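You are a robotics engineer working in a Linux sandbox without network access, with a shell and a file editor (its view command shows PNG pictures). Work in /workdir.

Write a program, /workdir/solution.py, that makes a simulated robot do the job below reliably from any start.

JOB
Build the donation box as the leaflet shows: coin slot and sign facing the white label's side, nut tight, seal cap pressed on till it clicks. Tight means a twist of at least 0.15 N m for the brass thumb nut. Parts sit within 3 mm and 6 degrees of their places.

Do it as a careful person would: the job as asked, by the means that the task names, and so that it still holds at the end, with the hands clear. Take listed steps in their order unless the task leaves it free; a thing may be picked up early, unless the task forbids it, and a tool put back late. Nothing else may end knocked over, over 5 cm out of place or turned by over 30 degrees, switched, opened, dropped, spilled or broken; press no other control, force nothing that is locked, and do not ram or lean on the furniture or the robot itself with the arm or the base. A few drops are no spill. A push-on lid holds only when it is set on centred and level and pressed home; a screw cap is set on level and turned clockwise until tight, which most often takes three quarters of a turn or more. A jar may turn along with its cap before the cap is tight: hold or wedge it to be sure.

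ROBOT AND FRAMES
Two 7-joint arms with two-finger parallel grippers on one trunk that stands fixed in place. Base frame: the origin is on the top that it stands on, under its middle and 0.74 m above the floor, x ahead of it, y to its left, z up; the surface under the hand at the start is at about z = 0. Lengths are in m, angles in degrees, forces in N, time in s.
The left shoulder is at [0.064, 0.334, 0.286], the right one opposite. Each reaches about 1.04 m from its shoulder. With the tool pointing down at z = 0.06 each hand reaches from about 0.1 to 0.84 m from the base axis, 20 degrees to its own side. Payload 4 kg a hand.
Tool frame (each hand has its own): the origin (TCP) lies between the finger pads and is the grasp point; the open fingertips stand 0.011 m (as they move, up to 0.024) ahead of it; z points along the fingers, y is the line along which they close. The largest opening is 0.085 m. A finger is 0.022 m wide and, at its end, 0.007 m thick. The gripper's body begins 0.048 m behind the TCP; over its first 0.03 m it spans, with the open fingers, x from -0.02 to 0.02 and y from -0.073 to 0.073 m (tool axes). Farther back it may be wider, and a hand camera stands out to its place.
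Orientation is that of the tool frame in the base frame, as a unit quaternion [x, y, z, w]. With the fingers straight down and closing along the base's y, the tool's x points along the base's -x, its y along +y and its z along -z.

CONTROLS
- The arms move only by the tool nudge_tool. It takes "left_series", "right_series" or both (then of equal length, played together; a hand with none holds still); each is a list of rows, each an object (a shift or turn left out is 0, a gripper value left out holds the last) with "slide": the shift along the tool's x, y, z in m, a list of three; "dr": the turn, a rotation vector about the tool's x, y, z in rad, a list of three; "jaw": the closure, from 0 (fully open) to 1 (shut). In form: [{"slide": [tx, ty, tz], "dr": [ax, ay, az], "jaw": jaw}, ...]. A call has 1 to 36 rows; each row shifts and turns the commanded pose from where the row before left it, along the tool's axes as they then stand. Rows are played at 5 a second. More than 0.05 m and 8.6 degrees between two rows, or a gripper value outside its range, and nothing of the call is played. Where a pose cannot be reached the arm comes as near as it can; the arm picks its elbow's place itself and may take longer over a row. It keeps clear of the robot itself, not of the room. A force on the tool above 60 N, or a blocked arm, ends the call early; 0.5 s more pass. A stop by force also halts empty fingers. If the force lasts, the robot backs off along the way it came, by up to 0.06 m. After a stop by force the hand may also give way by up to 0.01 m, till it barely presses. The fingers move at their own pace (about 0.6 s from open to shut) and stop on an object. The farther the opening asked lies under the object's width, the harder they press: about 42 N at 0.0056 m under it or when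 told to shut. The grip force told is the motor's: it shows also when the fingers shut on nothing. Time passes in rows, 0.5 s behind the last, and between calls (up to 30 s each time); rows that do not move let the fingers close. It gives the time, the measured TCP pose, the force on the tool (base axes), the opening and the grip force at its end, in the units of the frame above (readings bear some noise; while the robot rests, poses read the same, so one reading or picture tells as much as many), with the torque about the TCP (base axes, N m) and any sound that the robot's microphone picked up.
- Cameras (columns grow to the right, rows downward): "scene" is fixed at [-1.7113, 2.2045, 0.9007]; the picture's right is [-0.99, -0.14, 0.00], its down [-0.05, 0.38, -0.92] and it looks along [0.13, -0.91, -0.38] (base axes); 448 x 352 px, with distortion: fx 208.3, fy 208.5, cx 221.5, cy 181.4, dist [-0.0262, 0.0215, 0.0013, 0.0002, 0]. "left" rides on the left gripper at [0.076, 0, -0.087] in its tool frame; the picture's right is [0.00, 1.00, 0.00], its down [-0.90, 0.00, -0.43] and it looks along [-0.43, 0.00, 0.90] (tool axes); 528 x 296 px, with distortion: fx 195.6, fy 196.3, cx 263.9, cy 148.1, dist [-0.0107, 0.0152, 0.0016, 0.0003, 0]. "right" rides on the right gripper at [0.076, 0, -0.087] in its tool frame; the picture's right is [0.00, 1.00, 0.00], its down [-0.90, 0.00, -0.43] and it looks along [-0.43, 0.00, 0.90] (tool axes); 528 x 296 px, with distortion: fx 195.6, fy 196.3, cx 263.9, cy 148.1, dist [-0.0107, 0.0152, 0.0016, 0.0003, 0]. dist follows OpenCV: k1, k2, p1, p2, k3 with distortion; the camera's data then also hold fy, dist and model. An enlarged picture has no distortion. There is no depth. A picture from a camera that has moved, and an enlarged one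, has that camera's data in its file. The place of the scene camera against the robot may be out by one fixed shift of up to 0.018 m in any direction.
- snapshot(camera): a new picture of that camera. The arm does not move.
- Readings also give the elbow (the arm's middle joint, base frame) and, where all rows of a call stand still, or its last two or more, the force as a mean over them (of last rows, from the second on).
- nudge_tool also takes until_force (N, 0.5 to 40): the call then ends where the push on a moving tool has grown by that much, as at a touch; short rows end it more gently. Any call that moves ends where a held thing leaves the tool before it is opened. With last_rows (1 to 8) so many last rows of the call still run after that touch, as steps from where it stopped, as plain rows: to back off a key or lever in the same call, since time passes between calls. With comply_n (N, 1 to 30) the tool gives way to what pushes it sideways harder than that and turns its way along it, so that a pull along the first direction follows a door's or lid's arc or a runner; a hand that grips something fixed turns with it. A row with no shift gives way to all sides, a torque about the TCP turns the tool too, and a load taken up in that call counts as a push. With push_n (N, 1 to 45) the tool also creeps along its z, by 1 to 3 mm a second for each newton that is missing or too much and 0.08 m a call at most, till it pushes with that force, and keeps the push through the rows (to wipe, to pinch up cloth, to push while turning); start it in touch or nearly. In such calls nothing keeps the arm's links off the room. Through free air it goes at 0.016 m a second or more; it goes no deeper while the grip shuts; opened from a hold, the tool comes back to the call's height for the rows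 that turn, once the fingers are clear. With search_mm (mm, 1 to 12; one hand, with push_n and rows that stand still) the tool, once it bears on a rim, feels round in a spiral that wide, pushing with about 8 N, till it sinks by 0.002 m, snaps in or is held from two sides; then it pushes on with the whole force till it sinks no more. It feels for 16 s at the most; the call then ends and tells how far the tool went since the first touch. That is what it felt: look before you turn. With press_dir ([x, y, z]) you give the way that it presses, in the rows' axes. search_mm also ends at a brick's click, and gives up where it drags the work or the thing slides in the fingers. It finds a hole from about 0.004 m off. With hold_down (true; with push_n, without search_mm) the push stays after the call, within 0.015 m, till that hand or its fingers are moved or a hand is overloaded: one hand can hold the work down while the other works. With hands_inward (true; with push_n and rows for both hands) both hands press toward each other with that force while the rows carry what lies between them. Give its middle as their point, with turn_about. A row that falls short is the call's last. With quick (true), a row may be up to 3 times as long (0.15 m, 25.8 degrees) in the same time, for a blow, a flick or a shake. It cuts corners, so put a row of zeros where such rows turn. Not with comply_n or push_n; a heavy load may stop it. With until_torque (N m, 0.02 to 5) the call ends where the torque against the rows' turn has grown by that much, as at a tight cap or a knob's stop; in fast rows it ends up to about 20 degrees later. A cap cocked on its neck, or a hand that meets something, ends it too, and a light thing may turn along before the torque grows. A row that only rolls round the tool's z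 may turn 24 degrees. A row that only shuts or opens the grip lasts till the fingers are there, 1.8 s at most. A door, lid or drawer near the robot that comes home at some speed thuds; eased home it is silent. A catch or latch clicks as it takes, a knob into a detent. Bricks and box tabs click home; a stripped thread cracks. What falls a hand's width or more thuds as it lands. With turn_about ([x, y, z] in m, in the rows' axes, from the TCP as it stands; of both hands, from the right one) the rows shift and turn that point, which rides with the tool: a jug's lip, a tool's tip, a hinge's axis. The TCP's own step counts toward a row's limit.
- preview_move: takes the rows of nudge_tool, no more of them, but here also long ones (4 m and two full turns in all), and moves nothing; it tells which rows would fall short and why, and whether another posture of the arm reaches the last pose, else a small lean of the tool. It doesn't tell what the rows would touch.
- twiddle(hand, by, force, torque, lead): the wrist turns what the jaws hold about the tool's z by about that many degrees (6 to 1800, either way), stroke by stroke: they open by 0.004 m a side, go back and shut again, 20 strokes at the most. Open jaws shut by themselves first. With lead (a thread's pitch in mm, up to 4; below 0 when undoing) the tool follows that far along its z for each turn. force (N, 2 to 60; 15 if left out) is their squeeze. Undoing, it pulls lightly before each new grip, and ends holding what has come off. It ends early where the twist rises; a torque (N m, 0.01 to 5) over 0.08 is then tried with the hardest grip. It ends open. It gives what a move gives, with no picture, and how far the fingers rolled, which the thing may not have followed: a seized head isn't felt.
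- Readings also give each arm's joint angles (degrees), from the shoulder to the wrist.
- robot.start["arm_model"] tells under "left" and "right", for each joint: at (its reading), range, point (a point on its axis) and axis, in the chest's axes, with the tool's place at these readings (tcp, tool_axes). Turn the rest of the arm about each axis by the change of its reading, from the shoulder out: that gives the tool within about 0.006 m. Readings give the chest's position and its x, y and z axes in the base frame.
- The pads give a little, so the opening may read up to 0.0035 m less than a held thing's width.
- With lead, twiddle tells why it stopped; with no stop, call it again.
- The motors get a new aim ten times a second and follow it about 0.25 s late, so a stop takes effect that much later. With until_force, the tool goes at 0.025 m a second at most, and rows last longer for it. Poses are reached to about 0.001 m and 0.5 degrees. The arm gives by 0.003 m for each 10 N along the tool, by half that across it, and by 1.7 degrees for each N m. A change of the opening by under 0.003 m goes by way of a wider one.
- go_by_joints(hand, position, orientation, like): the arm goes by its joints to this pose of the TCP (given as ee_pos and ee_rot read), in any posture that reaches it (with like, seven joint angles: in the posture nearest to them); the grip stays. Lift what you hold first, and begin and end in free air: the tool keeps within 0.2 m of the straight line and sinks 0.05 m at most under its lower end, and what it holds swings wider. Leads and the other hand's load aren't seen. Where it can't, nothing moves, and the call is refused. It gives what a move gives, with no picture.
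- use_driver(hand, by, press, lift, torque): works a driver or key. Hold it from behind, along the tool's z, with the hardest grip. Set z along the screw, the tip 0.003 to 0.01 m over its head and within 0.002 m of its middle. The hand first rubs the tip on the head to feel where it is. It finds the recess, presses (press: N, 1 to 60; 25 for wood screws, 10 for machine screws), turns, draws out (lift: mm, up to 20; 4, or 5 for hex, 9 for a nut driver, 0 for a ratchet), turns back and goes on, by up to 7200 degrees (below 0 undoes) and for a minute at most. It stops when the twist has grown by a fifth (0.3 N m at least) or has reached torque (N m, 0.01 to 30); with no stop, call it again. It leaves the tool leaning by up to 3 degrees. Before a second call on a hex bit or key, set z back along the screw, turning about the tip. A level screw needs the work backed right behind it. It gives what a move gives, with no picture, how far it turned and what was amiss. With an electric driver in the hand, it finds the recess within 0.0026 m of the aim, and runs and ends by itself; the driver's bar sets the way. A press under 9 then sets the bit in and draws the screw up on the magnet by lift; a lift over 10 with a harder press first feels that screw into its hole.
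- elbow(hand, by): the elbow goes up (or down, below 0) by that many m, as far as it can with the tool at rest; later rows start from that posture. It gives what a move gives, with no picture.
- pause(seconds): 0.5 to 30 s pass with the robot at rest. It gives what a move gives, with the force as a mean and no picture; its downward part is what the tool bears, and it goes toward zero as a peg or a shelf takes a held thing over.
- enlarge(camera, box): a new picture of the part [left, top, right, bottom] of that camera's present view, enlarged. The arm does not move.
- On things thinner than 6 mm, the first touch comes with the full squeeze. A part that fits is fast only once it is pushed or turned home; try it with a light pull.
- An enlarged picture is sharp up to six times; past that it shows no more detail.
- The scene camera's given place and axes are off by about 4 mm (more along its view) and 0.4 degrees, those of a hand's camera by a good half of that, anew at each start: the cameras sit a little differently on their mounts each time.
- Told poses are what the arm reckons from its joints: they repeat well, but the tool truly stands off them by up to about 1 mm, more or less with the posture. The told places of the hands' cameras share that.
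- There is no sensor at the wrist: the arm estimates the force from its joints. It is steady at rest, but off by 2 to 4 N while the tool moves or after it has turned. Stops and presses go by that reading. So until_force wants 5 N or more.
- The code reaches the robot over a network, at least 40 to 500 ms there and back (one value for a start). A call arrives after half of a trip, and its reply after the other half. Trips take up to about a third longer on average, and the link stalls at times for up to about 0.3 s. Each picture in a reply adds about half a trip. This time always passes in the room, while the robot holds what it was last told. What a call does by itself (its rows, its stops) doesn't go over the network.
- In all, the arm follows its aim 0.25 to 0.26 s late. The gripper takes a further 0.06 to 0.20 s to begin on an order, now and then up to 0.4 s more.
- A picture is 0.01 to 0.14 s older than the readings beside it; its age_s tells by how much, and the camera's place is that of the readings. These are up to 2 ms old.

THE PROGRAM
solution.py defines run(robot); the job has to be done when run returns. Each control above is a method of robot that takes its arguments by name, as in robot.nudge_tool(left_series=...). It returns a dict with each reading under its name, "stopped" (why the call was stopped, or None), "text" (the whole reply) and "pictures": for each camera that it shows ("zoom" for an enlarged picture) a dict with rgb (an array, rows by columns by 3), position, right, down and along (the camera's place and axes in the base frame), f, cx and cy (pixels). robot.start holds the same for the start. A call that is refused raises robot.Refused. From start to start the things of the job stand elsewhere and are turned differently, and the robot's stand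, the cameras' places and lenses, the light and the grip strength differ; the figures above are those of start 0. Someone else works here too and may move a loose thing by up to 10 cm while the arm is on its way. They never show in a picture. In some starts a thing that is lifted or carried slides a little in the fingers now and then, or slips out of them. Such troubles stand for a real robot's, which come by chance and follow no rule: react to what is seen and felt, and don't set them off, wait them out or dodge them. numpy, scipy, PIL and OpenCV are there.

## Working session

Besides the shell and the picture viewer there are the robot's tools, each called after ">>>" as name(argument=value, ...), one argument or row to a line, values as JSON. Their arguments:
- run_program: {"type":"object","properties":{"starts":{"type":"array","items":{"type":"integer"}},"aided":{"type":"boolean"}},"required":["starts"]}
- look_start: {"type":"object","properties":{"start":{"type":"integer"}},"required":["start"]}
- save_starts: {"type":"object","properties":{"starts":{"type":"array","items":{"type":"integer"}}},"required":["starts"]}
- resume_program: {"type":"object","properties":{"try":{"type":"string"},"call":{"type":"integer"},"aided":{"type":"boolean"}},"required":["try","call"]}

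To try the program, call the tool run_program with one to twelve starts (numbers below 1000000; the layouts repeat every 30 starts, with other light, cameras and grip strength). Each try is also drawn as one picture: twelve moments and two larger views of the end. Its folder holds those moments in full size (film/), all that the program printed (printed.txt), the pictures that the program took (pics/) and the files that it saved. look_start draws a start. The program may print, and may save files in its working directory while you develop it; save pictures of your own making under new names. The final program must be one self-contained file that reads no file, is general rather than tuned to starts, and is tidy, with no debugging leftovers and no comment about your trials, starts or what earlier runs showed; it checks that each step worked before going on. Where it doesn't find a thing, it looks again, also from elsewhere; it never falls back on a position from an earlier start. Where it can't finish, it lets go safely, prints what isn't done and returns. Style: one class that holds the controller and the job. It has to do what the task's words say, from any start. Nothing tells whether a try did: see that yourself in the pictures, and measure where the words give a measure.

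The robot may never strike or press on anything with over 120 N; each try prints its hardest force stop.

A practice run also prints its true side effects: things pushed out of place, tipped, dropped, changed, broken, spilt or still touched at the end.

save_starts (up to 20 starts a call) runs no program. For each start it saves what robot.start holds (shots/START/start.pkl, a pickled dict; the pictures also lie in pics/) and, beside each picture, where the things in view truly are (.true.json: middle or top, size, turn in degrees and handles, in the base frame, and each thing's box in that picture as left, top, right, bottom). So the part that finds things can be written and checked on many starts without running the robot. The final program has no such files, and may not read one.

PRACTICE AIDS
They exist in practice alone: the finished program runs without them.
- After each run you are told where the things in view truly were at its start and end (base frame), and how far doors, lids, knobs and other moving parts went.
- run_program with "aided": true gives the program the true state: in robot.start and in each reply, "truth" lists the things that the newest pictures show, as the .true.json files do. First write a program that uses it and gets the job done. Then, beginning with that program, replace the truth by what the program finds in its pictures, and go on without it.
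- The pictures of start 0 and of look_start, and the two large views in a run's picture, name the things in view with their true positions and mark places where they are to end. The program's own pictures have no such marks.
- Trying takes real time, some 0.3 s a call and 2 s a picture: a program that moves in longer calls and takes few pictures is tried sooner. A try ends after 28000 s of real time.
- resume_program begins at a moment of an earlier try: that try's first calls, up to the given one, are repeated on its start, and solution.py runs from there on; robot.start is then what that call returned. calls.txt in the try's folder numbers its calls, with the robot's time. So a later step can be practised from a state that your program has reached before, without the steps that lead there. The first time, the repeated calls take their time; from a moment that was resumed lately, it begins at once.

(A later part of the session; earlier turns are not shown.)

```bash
    return np.round(c-np.array(o['centre'])*1000,1),round((yaw-o['yaw']+per/2)%per-per/2,1),round(tilt-o['tilt'],1)
def loadv(f,J=None):
    d=pickle.load(open(f,'rb')); J=J or new(); J.mount[d['hand']]=d['mount']; J.white[d['hand']]=d['white']; J.loose,J.built,J.held,J.reading=d['loose'],d['built'],d['held'],d['reading']
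    return J,J.view(d['hand'],d['picture'],d['screens']),d
E
cat > dev/o3.py <<'E'
exec(open('dev/off.py').read())
for s in map(int,sys.argv[1:]):
    t=pickle.load(open(f'data/s{s}.pkl','rb'))[1]; J=new(); t0=time.time()
    J.loose={k:truepose(t,k) for k in KEY}; J.loose['stand']=J.loose['sign']; out=f'{s}:'
    if not J.workable(J.loose['base']):
        h,p,g=next(J.plan_pick('base')); fp=J.free_places('base',frame(turn=turn_of(J.loose['base']))); out+=f' move {h[0]} to {fp[0][:2,3].round() if fp else None}'
        if fp: J.loose['base']=fp[0]
    for k in ORDER:
        o=next(J.plan_pick(k),None)
        if o is None: out+=f' | {k} NONE'
        else:
            h,p,g=o; c,seat=J.seating(h,k,g.pose,g); ln=lambda M:int(round(angle(M[:3,2],(0,0,-1))))
            setpose(J,h,home(h),g.opening); J.aim[h]=home(h); r1=J.route(h,p@g.pose@shift(z=-g.back)); 
            out+=f" | {k} {h[0]}{MODELS[k].grips.index(g) if 0 else [x is g for x in MODELS[k].grips].index(True)} {ln(p@g.pose)} c{J.best_hold(h,k,p[None],g.pose,g,50)[0]:.1f}/{c:.1f} r{len(r1) if r1 is not None else 'NO'}"
            J.aim[h]=shift(z=20)@p@g.pose; setpose(J,h,J.aim[h],g.width); del J.loose[k]; J.held=SimpleNamespace(hand=h,name=k,grip=g,pose=inv(g.pose))
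            goal=seat@shift(z=MODELS[k].stops[0])@g.pose if seat is not None else J.plan_meeting(h,k,inv(g.pose),g)[0]
            r2=J.route(h,goal); out+=f"/{len(r2) if r2 is not None else 'NO'}"+('' if seat is not None else f' meet{goal[:3,3]} {ln(goal)}')
            J.held=None; setpose(J,h,home(h))
        J.loose.pop(k,None); J.built[k]=inv(J.loose['base'])@J.seats(k)[0]@shift(z=-7*(k=='nut'))
    print(out,f'{time.time()-t0:.0f}s',flush=True)
E
(python3 dev/o3.py $(seq 0 14) > tmp/1.txt 2>&1 & python3 dev/o3.py $(seq 15 29) > tmp/2.txt 2>&1; wait; cat tmp/1.txt tmp/2.txt | cut -c1-230)
```

```text
1358 tmp/final.py
0: move l to [ 335. -135.] | case NONE | lid r0 0 c0.0/0.8 r13/18 | nut r0 0 c0.0/0.5 r27/20 | cap r0 0 c0.0/1.3 r24/19 | sign r0 0 c0.2/0.2 r11/27 5s
1: move r to [ 315. -120.] | case NONE | lid l1 0 c0.6/0.9 rNO/29 | nut r0 0 c0.5/0.5 r22/22 | cap r0 0 c0.0/1.3 r24/21 | sign r0 0 c0.4/0.2 r11/32 4s
2: | case NONE | lid l0 0 c0.0/1.3 r16/33 | nut l4 20 c0.9/1.4 r14/15 | cap l0 0 c0.7/1.3 r20/18 | sign l1 0 c0.1/0.3 r17/22 4s
3: | case NONE | lid l0 0 c0.1/0.8 r22/22 | nut r4 20 c0.8/1.4 r22/19 | cap l0 0 c0.0/1.3 r15/20 | sign l0 0 c0.4/0.2 r27/22 5s
4: | case NONE | lid r1 0 c1.5/0.8 r14/33 | nut r4 20 c2.5/1.4 r37/22 | cap l0 0 c0.6/1.3 r37/19 | sign r1 0 c0.1/0.3 r27/22 5s
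5: | case NONE | lid l0 0 c0.4/0.8 r22/22 | nut r8 0 c0.0/inf r24/37 meet[460. 120. 170.] 84 | cap l0 0 c0.5/1.3 r38/19 | sign r1 0 c0.1/0.2 r27/22 6s
6: | case NONE | lid l0 0 c0.1/0.8 r22/22 | nut l0 0 c0.5/0.6 rNO/NO | cap r0 0 c1.0/1.3 r25/27 | sign r1 0 c0.2/0.2 r27/22 4s
7: move l to [ 320. -118.] | case NONE | lid l1 0 c7.0/0.9 rNO/NO | nut r0 0 c0.0/0.5 r24/19 | cap l0 0 c0.0/1.4 rNO/NO | sign r0 0 c0.4/0.2 r11/33 5s
8: | case NONE | lid l0 0 c0.1/0.8 r22/22 | nut r0 0 c0.0/0.5 r21/20 | cap NONE | sign r1 0 c0.3/0.2 r27/22 4s
9: | case NONE | lid r1 0 c2.2/0.8 r25/20 | nut r0 0 c0.1/0.5 r26/21 | cap r0 0 c1.4/1.3 r17/16 | sign r1 0 c0.2/0.2 r27/22 4s
10: | case NONE | lid l0 0 c0.7/0.8 r22/28 | nut r4 20 c1.0/1.4 r22/19 | cap r3 25 c1.9/2.5 r23/28 | sign l0 0 c0.2/0.2 r27/22 4s
11: move l to [480.  30.] | case NONE | lid NONE | nut l7 20 c0.4/inf r21/37 meet[380. 120. 170.] 97 | cap r0 0 c0.0/1.5 r17/19 | sign l0 0 c0.3/0.3 r38/30 6s
12: move l to [480. -30.] | case NONE | lid r1 0 c0.0/0.9 r18/19 | nut l3 20 c0.9/1.3 r21/20 | cap l2 25 c1.0/2.4 r23/19 | sign r1 0 c0.0/0.3 r16/21 5s
13: | case NONE | lid l0 0 c0.2/0.8 r34/20 | nut r0 0 c0.1/0.6 r34/16 | cap l0 0 c0.1/1.3 r28/20 | sign r1 0 c0.1/0.3 r27/22 4s
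14: move l to [ 335. -135.] | case NONE | lid l0 0 c0.2/0.9 rNO/21 | nut r8 0 c0.0/inf r25/42 meet[460. 120. 170.] 81 | cap r2 2 c0.6/2.6 r33/28 | sign r1 0 c0.2/0.3 r27/25 6s
15: | case NONE | lid r1 0 c0.0/1.2 r27/19 | nut r0 0 c0.1/1.0 r20/18 | cap l0 0 c1.9/1.4 r26/22 | sign l1 0 c0.1/0.5 r17/22 4s
16: | case NONE | lid l1 0 c0.1/0.9 r16/18 | nut l7 20 c0.4/inf r20/39 meet[300. 120. 170.] 97 | cap r0 0 c0.1/1.8 r28/22 | sign l1 0 c0.1/0.5 r17/22 6s
17: | case NONE | lid NONE | nut r0 0 c0.0/0.5 r27/19 | cap NONE | sign r1 0 c0.4/0.2 r27/22 5s
18: | case NONE | lid l0 0 c0.3/0.8 r23/22 | nut r0 0 c0.1/0.5 r24/19 | cap r0 0 c0.0/1.3 r25/20 | sign r1 0 c0.2/0.2 r27/22 4s
19: move l to [ 330. -120.] | case NONE | lid l0 0 c0.6/1.6 r24/20 | nut r7 20 c0.3/inf r31/38 meet[460.   0. 250.] 88 | cap r0 0 c0.0/1.3 r26/18 | sign r0 0 c0.4/0.2 r11/32 6s
20: | case NONE | lid l0 0 c0.1/0.8 r21/22 | nut r0 0 c0.6/0.5 r23/25 | cap r0 0 c0.0/1.3 r27/18 | sign r1 0 c0.1/0.2 r27/22 4s
21: | case NONE | lid l0 0 c0.0/0.8 r28/17 | nut r0 0 c0.0/0.5 r25/18 | cap r0 0 c0.1/1.3 r21/19 | sign r1 0 c0.1/0.2 r27/22 4s
22: | case NONE | lid l0 0 c0.1/0.8 r29/22 | nut r0 0 c0.0/0.5 r24/18 | cap r0 0 c0.1/1.3 r36/18 | sign r1 0 c0.1/0.2 r27/22 4s
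23: move l to [350. -70.] | case NONE | lid l0 0 c0.3/1.0 r22/18 | nut r0 0 c0.1/0.5 r25/19 | cap r0 0 c0.4/1.3 r26/22 | sign r0 0 c0.2/0.2 r12/28 4s
24: | case NONE | lid l1 0 c0.8/0.8 r42/19 | nut r0 0 c0.0/0.5 r26/17 | cap NONE | sign r0 0 c0.2/0.2 r12/30 4s
25: | case NONE | lid l1 0 c0.1/1.6 r22/22 | nut r8 0 c0.1/inf r24/42 meet[460. 120. 170.] 84 | cap r0 0 c0.1/1.3 r23/18 | sign r1 0 c0.2/0.2 r27/22 6s
26: move l to [ 353. -105.] | case NONE | lid l0 0 c0.3/0.9 r23/17 | nut r0 0 c0.0/0.5 r26/19 | cap r1 0 c1.0/2.3 r23/20 | sign r0 0 c0.2/0.2 r11/23 5s
27: move l to [395.  30.] | case NONE | lid r1 0 c1.4/0.9 r18/18 | nut l0 0 c0.1/0.6 r17/18 | cap r0 0 c0.3/1.4 r25/22 | sign l1 0 c0.1/0.3 r17/21 5s
28: | case NONE | lid l1 0 c1.4/1.8 rNO/NO | nut r8 0 c0.0/inf r25/30 meet[380. 120. 170.] 85 | cap r1 0 c1.0/2.3 r21/19 | sign r1 0 c0.2/0.2 r27/22 6s
29: move r to [ 311. -156.] | case NONE | lid l1 0 c0.1/1.1 r32/30 | nut r0 0 c0.0/0.5 r18/20 | cap r0 0 c0.1/1.3 r15/23 | sign r1 0 c1.0/0.2 r16/26 4s
```

```bash
cd /workdir; ls; ls src dev; cat dev/mk.sh; cat src/a_geometry.py src/b_models.py
```

```text
data
dev
pics
runs
shots
solution.py
src
start0
tmp
dev:
ba.py
ba2.py
ba3.py
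col.py
dims.py
e1.py
e10.py
e11.py
e12.py
e13.py
e14.py
e15.py
e16.py
e2.py
e3.py
e4.py
e5.py
e6.py
e7.py
e8.py
e9.py
hook.py
kin.py
lib.py
lib2.py
lib3.py
meas.py
mk.sh
mont.py
o1.py
o2.py
o3.py
off.py
p1.py
sl.sh
sv.py
t1.py
t2.py
vis0.py

src:
a_geometry.py
b_models.py
c_motion.py
d_vision.py
e_find.py
f_job.py
#!/bin/bash
cd /workdir; cat src/?_*.py > tmp/final.py
if [ "$1" = final ]; then cp tmp/final.py solution.py; else cat tmp/final.py dev/hook.py > solution.py; fi
python3 -c "import ast;ast.parse(open('solution.py').read())"
"""Builds the donation box: case, lid, thumb nut, seal cap and sign go on to the base in turn.

Lengths are in mm and angles in degrees. A pose is a 4 x 4 matrix, and a box is the matrix that
maps the cube from -1 to 1 on to it. Parts are found by fitting their edges to the pictures.
"""
from copy import copy
from itertools import product
from types import SimpleNamespace

import cv2
import numpy as np
from numpy.linalg import inv, norm
from scipy.spatial.transform import Rotation


def frame(origin=(0, 0, 0), turn=(0, 0, 0)):
    pose = np.eye(4)
    pose[:3, :3] = cv2.Rodrigues(np.radians(np.array(turn, float)))[0]
    pose[:3, 3] = origin
    return pose


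def shift(x=0, y=0, z=0):
    return frame((x, y, z))


def spin(x=0, y=0, z=0):
    return frame(turn=(x, y, z))


def down(yaw, lean=0):
    """Fingers down with the camera toward yaw; a lean tips the hand's body toward the camera."""
    return spin(z=yaw) @ spin(x=180) @ spin(y=-lean)


def apply(pose, points):
    return np.asarray(points) @ pose[..., :3, :3].swapaxes(-1, -2) + pose[..., None, :3, 3]


def turn_of(pose):
    return Rotation.from_matrix(pose[..., :3, :3]).as_rotvec(degrees=True)


def unit(vectors):
    return np.asarray(vectors) / np.maximum(norm(vectors, axis=-1, keepdims=True), 1e-9)


def angle(first, second):
    return np.degrees(np.arccos(np.clip((unit(first) * unit(second)).sum(-1), -1, 1)))


def lattice(*axes):
    return np.array(list(product(*axes)), float)


def boxes(*limits):
    spans = np.reshape([limit[:6] for limit in limits], (-1, 3, 2))
    return np.array([frame(span.mean(1)) @ np.diag([*np.maximum(np.diff(span)[:, 0] / 2, 0.1), 1])
                     for span in spans]).reshape(-1, 4, 4)


def clearance(first, second, enough=60.0):
    """A lower bound for the gap between two sets of boxes; below 0 where they overlap."""
    first, second = first.reshape(-1, 4, 4), second.reshape(-1, 4, 4)
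    reach = [np.abs(box[:, :3, :3]).sum(2) for box in (first, second)]
    apart = np.abs(first[:, None, :3, 3] - second[:, :3, 3]) - reach[0][:, None] - reach[1]
    i, j = np.nonzero(apart.max(2) < enough)
    sides = np.concatenate([first[i, :3, :3], second[j, :3, :3]], 2).swapaxes(1, 2)
    crossed = np.cross(sides[:, :3, None], sides[:, None, 3:]).reshape(-1, 9, 3)
    axes = unit(np.concatenate([sides, crossed + 1e-6], 1))
    gaps = (np.abs(axes @ (first[i, :3, 3:] - second[j, :3, 3:]))[..., 0]
            - np.abs(axes @ sides.swapaxes(1, 2)).sum(2))
    return float(np.min(gaps.max(1, initial=-1e3), initial=enough))


def crosses(points, rays, low, high):
    """Whether the stretches from points to points + rays pass through an upright box."""
    rays = np.where(np.abs(rays) < 1e-9, 1e-9, rays)
    a, b = (low - points) / rays, (high - points) / rays
    return np.maximum(np.minimum(a, b).max(-1), 1e-5) <= np.minimum(np.maximum(a, b).min(-1), 1)


def blocked(eye, points, things):
    hidden = np.zeros(len(points), bool)
    for inward in inv(things):
        hidden |= crosses(apply(inward, points), (eye - points) @ inward[:3, :3].T, -1, 1)
    return hidden


def shape(blocks=(), drums=(), rings=(), lines=(), step=3.0, solids=None, clear=False, **more):
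    """A model from blocks (x0, x1, y0, y1, z0, z1, colour), drums (radius, z0, z1, colour), rings
    (radius, z) and lines: points along its edges, spots of known colour and boxes round it."""
    lines, rings, spots, edges = list(lines), list(rings), [], []
    for *limits, colour in blocks:
        span = np.reshape(limits, (3, 2))
        corners = sorted(set(product(*span)))
        lines += [(a, b) for a in corners for b in corners if a < b and np.equal(a, b).sum() == 2]
        inner = [np.linspace(a, b, 2 * int((b - a) / (4 * step) + 0.6) + 1)[1::2] for a, b in span]
        for axis, side in product(range(3 if colour else 0), (0, 1)):
            out = np.eye(3)[axis] * (2 * side - 1)
            face = lattice(*inner[:axis], [span[axis, side]], *inner[axis + 1:])
            spots += [(*spot + 0.1 * out, *out, COLOURS.index(colour)) for spot in face]
    for radius, low, high, colour in drums:
        rings += [(radius, low), (radius, high)]
        for turn in np.arange(10 if colour else 0) * np.pi / 5:
            x, y, index = radius * np.cos(turn), radius * np.sin(turn), COLOURS.index(colour)
            spots += [(0.75 * x, 0.75 * y, low, 0, 0, -1, index), (0.75 * x, 0.75 * y, high, 0, 0, 1, index),
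                      (x, y, (low + high) / 2, x / radius, y / radius, 0, index)]
    for a, b in np.array(lines, float).reshape(-1, 2, 3):
        count = int(round(norm(b - a) / step))
        edges += [(a + (b - a) * (i + 0.5) / count, unit(b - a)) for i in range(count)]
    for radius, z in rings:
        for turn in np.linspace(0, 2 * np.pi, max(12, int(6 * radius / step)), endpoint=False):
            c, s = np.cos(turn), np.sin(turn)
            edges.append(((radius * c, radius * s, z), (-s, c, 0)))
    points, tangents = np.array(edges).swapaxes(0, 1)
    spots, span = np.reshape(spots, (-1, 7)), np.array([points.min(0), points.max(0)])
    return SimpleNamespace(
        points=points, tangents=tangents, step=step, drums=drums, clear=clear,
        blocks=[] if clear else [np.reshape(block[:6], (3, 2)).T for block in blocks],
        solids=boxes(*(solids or [*blocks, *[(-r, r, -r, r, a, b) for r, a, b, _ in drums]])),
        spots=spots[:, :3], normals=spots[:, 3:6], colours=spots[:, 6].astype(int),
        corners=lattice(*span.T), middle=span.mean(0), size=np.ptp(span, axis=0).max(),
        **{**dict(colour=None, mark=None, rock=4, round=False, twins=np.eye(4)[None]), **more})


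def deviation(model, first, second):
    """The distance and the angle between poses of a part, whichever of its twins is meant."""
    distance = norm(apply(first, [model.middle]) - apply(second, [model.middle]), axis=(-2, -1))
    if model.round:
        return distance, angle(first[..., :3, 2], second[:3, 2])
    trace = (first[..., None, :3, :3] * (second @ model.twins)[:, :3, :3]).sum((-2, -1)).max(-1)
    return distance, np.degrees(np.arccos(np.clip((trace - 1) / 2, -1, 1)))


def exposed(model, points, eyes):
    """Which of a model's points it does not hide itself, from each of the eyes."""
    rays = eyes[:, None] - points
    hidden = np.zeros(rays.shape[:2], bool)
    for low, high in model.blocks:
        trim = np.minimum(0.3, (high - low) / 2)
        hidden |= crosses(points, rays, low + trim, high - trim)
    level = (rays[..., :2] ** 2).sum(-1) + 1e-9
    nearest = -(points[..., :2] * rays[..., :2]).sum(-1) / level
    for radius, low, high, _ in model.drums:
        half = nearest ** 2 - ((points[..., :2] ** 2).sum(-1) - (radius - 0.3) ** 2) / level
        half = np.sqrt(np.maximum(half, 0))
        a, b = ((z - points[..., 2]) / (rays[..., 2] + 1e-9) for z in (low + 0.3, high - 0.3))
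        hidden |= (np.maximum(np.maximum(nearest - half, np.minimum(a, b)), 0)
                   < np.minimum(nearest + half, np.maximum(a, b)))
    return ~hidden


def outline(model, eyes):
    """Edge points, their tangents and which of them show, for eyes in the model's frame."""
    points, tangents = [np.tile(model.points, (len(eyes), 1, 1))], [model.tangents]
    bearing, distance = np.arctan2(eyes[:, 1], eyes[:, 0]), norm(eyes[:, :2], axis=1)
    for (radius, low, high, _), side in product(model.drums, (-1, 1)):
        turn = bearing + side * np.arccos(radius / np.maximum(distance, radius))
        heights = np.arange(low + model.step / 2, high, model.step)
        points.append(np.stack(np.broadcast_arrays(
            radius * np.cos(turn)[:, None], radius * np.sin(turn)[:, None], heights), -1))
        tangents.append(np.tile([0, 0, 1.0], (len(heights), 1)))
    points = np.concatenate(points, 1)
    return points, np.vstack(tangents), exposed(model, points, eyes)


def project(view, points):
    local = apply(inv(view.pose), points)
    return local[..., :2] / np.maximum(local[..., 2:], 1) * view.focal + view.centre


def fingertip(gap):
    """How far the fingertips stand ahead of the tool's origin at this opening."""
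    return np.sqrt(57.5 ** 2 - (gap / 2 - 5.7) ** 2) - 33


def gripper(gap):
    """Boxes round a hand: fingers and links, palm, then body, camera and wrist."""
    tip, inner = fingertip(gap), gap / 2
    finger = [(-11, 11, inner, inner + 8, tip - 12, tip),
              (-12, 12, inner, inner + 14, tip - 40, tip - 12),
              (-20, 20, inner, inner + 30, tip - 62, tip - 38)]
    side = boxes(*finger)
    return np.concatenate([side, spin(z=180) @ side, boxes(
        (-20, 20, -68, 68, -95, -50), (-40, 40, -40, 40, -160, -78), (-55, -30, -25, 25, -126, -88),
        (38, 100, -22, 22, -122, -84), (35, 80, -46, 46, -175, -140), (-44, 44, -44, 44, -355, -160))])


def posture(hand, tools):
    """How hard these tool poses are on the arm with its elbow up (infinite where it cannot take
    them), and a box round its forearm in each."""
    shoulder, fingers = np.array([60, 330 * SIDE[hand], 286]), tools[:, :3, 2]
    wrist = tools[:, :3, 3] - 310 * fingers
    span, along = norm(wrist - shoulder, axis=1, keepdims=True), unit(wrist - shoulder)
    aside = unit(np.cross((0, 0, 1), along))
    ahead = (421 ** 2 - 314 ** 2 + span ** 2) / (2 * span)
    elbow = shoulder + ahead * along + np.sqrt(np.maximum(421 ** 2 - ahead ** 2, 1)) * np.cross(along, aside)
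    forearm = unit(wrist - elbow)
    hinge = np.cross(forearm, fingers) + 0.3 * np.cross(np.cross(fingers, aside), fingers)
    used = np.array([np.abs(span[:, 0] - 480) / 240, 110 / norm((wrist - shoulder)[:, :2], axis=1),
                     angle(forearm, fingers) / 114, angle(hinge, aside) / 125,
                     angle(hinge, -tools[:, :3, 1]) / 170])
    limbs = np.tile(np.eye(4), (len(tools), 1, 1))
    limbs[:, :3] = np.stack([190 * forearm, 45 * aside, 45 * np.cross(forearm, aside), (elbow + wrist) / 2], 2)
    return np.where(used.max(0) < 1, (used ** 4 + 6 * used ** 30).sum(0), np.inf), limbs


def between(start, goal, step, long_way=False):
    """Poses from start to goal that lean the tool evenly and turn it about the vertical."""
    leans, yaws = [], []
    for pose in (start, goal):
        leans.append(unit(np.cross((0, 0, -1), pose[:3, 2])) * angle((0, 0, -1), pose[:3, 2]))
        level = frame(turn=-leans[-1]) @ pose
        yaws.append(np.degrees(np.arctan2(level[1, 0], level[0, 0])))
    turn = (yaws[1] - yaws[0] + 180) % 360 - 180
    turn -= np.copysign(360, turn) * long_way
    way = goal[:3, 3] - start[:3, 3]
    count = int(max(norm(way) / step, (abs(turn) + norm(leans[1] - leans[0])) / 8)) + 1
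    return np.array([frame(start[:3, 3] + way * t, leans[0] + (leans[1] - leans[0]) * t)
                     @ down(yaws[0] + turn * t) for t in np.arange(1, count + 1) / count])


def turns(*ways):
    """Orientations from (tip about x, range of turns about the vertical, their step)."""
    return np.array([spin(z=yaw) @ spin(x=tip) for tip, span, step in ways
                     for yaw in np.arange(0, span, step)])


def grips(tip, width, opening, leans=(0,), yaws=(0, 180), way=np.eye(4), cost=0.0, back=60):
    """Ways to hold a part with the fingertips at tip; way turns the approach from straight down."""
    return [SimpleNamespace(pose=frame(tip) @ way @ down(yaw, lean) @ shift(z=-fingertip(width)),
                            width=width, opening=opening, cost=cost, back=back)
            for yaw in yaws for lean in leans]


SIDE = {"left": 1, "right": -1}
OTHER = {"left": "right", "right": "left"}
COLOURS = ("teal", "yellow", "red", "dark", "pale", "grey")
ROUND, BELOW = turns((0, 360, 30)), spin(x=180)

# A part's origin is the middle of its underside; label, coin slot and print face its -y.
# colour picks the places to search, coarse is the step of that search, mark is the colour of what
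# tells front from back, and sure is the share of its edges that must show for it to count as seen.
# seat is where it ends on its parent, and stops are heights over that at which it is lined up.
MODELS = {
    "board": shape([(-280, 280, -110, 110, 0, 7, "grey")], step=10, solids=[(-280, 280, -110, 110, -9, 6)],
                   coarse=20, rock=0.1, sure=0.4, rests=turns((0, 180, 5))),
    "stand": shape([(-34.4, 34.4, -7.7, 7.7, 0, 14, None)]),
    "leaflet": shape([(-210, 210, 0, 305, 0, 0, None), (106, 196, 21, 115, 1, 1, None),
                      (115, 186, 31, 106, 2, 2, "yellow"), (-175, -125, 165, 190, 2, 2, "teal")],
                     lines=[((x, 10, 1), (x, 276, 1)) for x in (-102, 0, 102)]
                     + [((-202, y, 1), (202, y, 1)) for y in (143, 276)], step=12,
                     solids=[(-212, 212, -2, 308, -4, 2), (-212, 212, 95, 220, -165, -4)],
                     coarse=20, rock=0.3, sure=0.38, rests=turns((60, 360, 5))),
    "base": shape([(-55.3, 55.3, -55.3, 55.3, 2.5, 23.4, "teal"), (-36.5, 36.5, -36.5, 36.5, 23.4, 32, "teal"),
                   (-47.2, 47.2, -55.8, -55.8, 4, 21.4, "pale")], [(3.9, 32, 178, None)],
                  solids=[(-56, 56, -56, 56, 0, 24), (-37, 37, -37, 37, 24, 32), (-4, 4, -4, 4, 32, 178)],
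                  colour="teal", mark="pale", coarse=8, sure=0.4, rests=turns((0, 360, 10)),
                  grips=grips((0, 0, 126), 7.8, 40, (0, -20, 20), range(0, 360, 30), back=80)),
    "case": shape([(-40.5, 40.5, -40.5, 40.5, 0, 110, None), (-37.7, 37.7, -37.7, 37.7, 0, 110, None)],
                  solids=[(-40.5, 40.5, y, y + 2.8, 0, 110) for y in (-40.5, 37.7)]
                  + [(x, x + 2.8, -40.5, 40.5, 0, 110) for x in (-40.5, 37.7)],
                  step=4, clear=True, coarse=8, sure=0.3, rests=turns((0, 90, 9), (90, 180, 9)),
                  twins=shift(z=55) @ turns((0, 360, 90), (180, 360, 90)) @ shift(z=-55),
                  parent="base", seat=(0, 0, 24), stops=(180, 24),
                  grips=grips((0, -39.1, 87), 2.8, 30, (-30,))
                  + grips((0, -39.1, 87), 2.8, 30, (-15, 15, 30), cost=0.5)
                  + [grip for x in (-14, 14)
                     for grip in grips((x, -39.1, 94), 2.8, 30, (-55, -45, 45, 55), cost=1)]),
    "lid": shape([(-43, 43, -43, 43, 7, 13, "yellow"), (-36.1, 36.1, -36.1, 36.1, 0, 7, "yellow"),
                  (-19.9, 19.9, -35.5, -19.6, 13, 26, "dark"), (-33.3, 33.3, 26, 38.5, 13, 25.5, "yellow"),
                  (-30.4, 30.4, 30, 34, 25.5, 25.5, None)], rings=[(4.75, 0), (4.75, 13)], step=2.5,
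                 colour="yellow", mark="dark", coarse=6, sure=0.4, rests=turns((0, 360, 10), (180, 360, 10)),
                 parent="base", seat=(0, 0, 127), stops=(76,),
                 grips=grips((0, 1.5, 14.8), 74, 85) + grips((0, 1.5, 18.4), 74, 85, (-20, 20), cost=0.5)
                 + grips((0, 1.5, 21), 74, 85, (-35, 35), cost=1)
                 + grips((0, 0, 5.8), 72.2, 85, yaws=range(0, 360, 90), way=BELOW)
                 + [grip for x in (-1, 1) for grip in grips((20 * x, 0, 6.5), 13, 40, (-30, 0, 30), (90, 270),
                                                            spin(y=90 * x), cost=1)]),
    "nut": shape(drums=[(8.2, 0, 14, "yellow"), (13.4, 14, 25.7, "yellow")], rings=[(4.2, 0), (4.2, 26)],
                 step=1.2, colour="yellow", coarse=3, sure=0.4, round=True, twins=ROUND,
                 rests=turns((0, 1, 1), (180, 1, 1), (90, 360, 15), (70, 360, 15)),
                 parent="base", seat=(0, 0, 147), stops=(55,),
                 grips=grips((0, 0, 16.5), 27, 45, yaws=(0,))
                 + grips((0, 0, 16), 27, 45, (-55, -40, -20, 20, 40, 55), (0,), cost=0.5)
                 + grips((0, 0, 10), 16.4, 36, (-20, 0, 20), (0,), BELOW)),
    "cap": shape(drums=[(9, 0, 14.8, "red")], rings=[(4.2, 0), (6.15, 18)], solids=[(-9, 9, -9, 9, 0, 18)],
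                 step=1.0, colour="red", coarse=2, sure=0.4, round=True, twins=ROUND,
                 rests=turns((0, 1, 1), (180, 1, 1), (90, 360, 15), (25, 360, 45)),
                 parent="base", seat=(0, 0, 168), stops=(34,),
                 grips=grips((0, 0, 4), 18, 36, yaws=(0,)) + grips((0, 0, 9.5), 18, 36, yaws=(0,), cost=1)
                 + grips((0, 0, 5.5), 18, 36, (-25, 25), (0,), cost=0.5)
                 + grips((0, 0, 8.5), 18, 36, (-55, -45, 45, 55), (0,), cost=0.8)
                 + grips((0, 0, 6.5), 18, 36, yaws=(0,), way=BELOW)),
    "sign": shape([(-45, 45, -1.5, 1.5, 26, 96, "pale"), (-30, 30, -1.5, 1.5, 0, 26, None),
                   (-45, 45, -1.7, -1.7, 90, 96, "teal")], step=2.5,
                  mark="teal", coarse=6, sure=0.4, rests=turns((0, 360, 10), (90, 360, 10), (-90, 360, 10)),
                  parent="lid", seat=(0, 32, 13), stops=(36,),
                  grips=grips((0, 0, 72), 3, 24) + grips((0, 0, 72), 3, 24, (-20, 20), cost=0.3)
                  + [grip for x in (-1, 1) for grip in
                     grips((20 * x, 0, 62), 3, 24, (-30, 0, 30), way=spin(y=90 * x), cost=1)
                     + grips((0, -1.3 * x, 12), 60, 78, yaws=(90, 270), way=spin(x=-90 * x), cost=1)]),
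    "fingers": shape(lines=[(np.multiply(a, (1, side, 1)), np.multiply(b, (1, side, 1)))
                            for side in (1, -1) for a, b in (
        ((11, 44.27, -24), (11, 44.27, 8)), ((11, 49.37, -24), (11, 49.37, 8)),
        ((11, 44.3, -26.35), (11, 49.8, -26.35)), ((-8, 42.77, 11.15), (8, 42.77, 11.15)),
        ((-11, 42.77, -20), (-11, 42.77, 7)))], step=1),
}
ORDER = ("case", "lid", "nut", "cap", "sign")
STAND_ON_BOARD = shift(200, 50, 7)
NUT_TIGHT, NUT_PITCH = 140, 1.25

TABLE = boxes((-400, 1200, -1000, 1000, -50, -1))
TRUNK = boxes((-150, 50, -50, 50, 0, 800), (0, 120, 270, 390, 0, 340), (0, 120, -390, -270, 0, 340))
CAMERA = frame((76, 0, -86.8)) @ spin(y=-25.5) @ spin(z=90)
LENS = SimpleNamespace(focal=196, centre=np.array([264, 148]))
HOME_JOINTS = [-9, 0, 0, 87, 0, 93, -80]
# Poses (x, y, z, yaw, lean) from which the left hand looks the table over; mirrored for the right.
FIRST_ROUND = ((360, 380, 420, 90, 0), (240, 160, 380, 90, 0), (380, 0, 380, 90, 0),
               (580, 120, 360, 90, 0), (600, 340, 380, 90, 0), (440, 440, 420, 150, 0))
SECOND_ROUND = ((380, 520, 420, 20, 0), (330, 200, 400, 0, 0), (440, 20, 400, 30, -15),
                (560, 200, 400, 0, -25), (520, 460, 420, 60, -25))
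```

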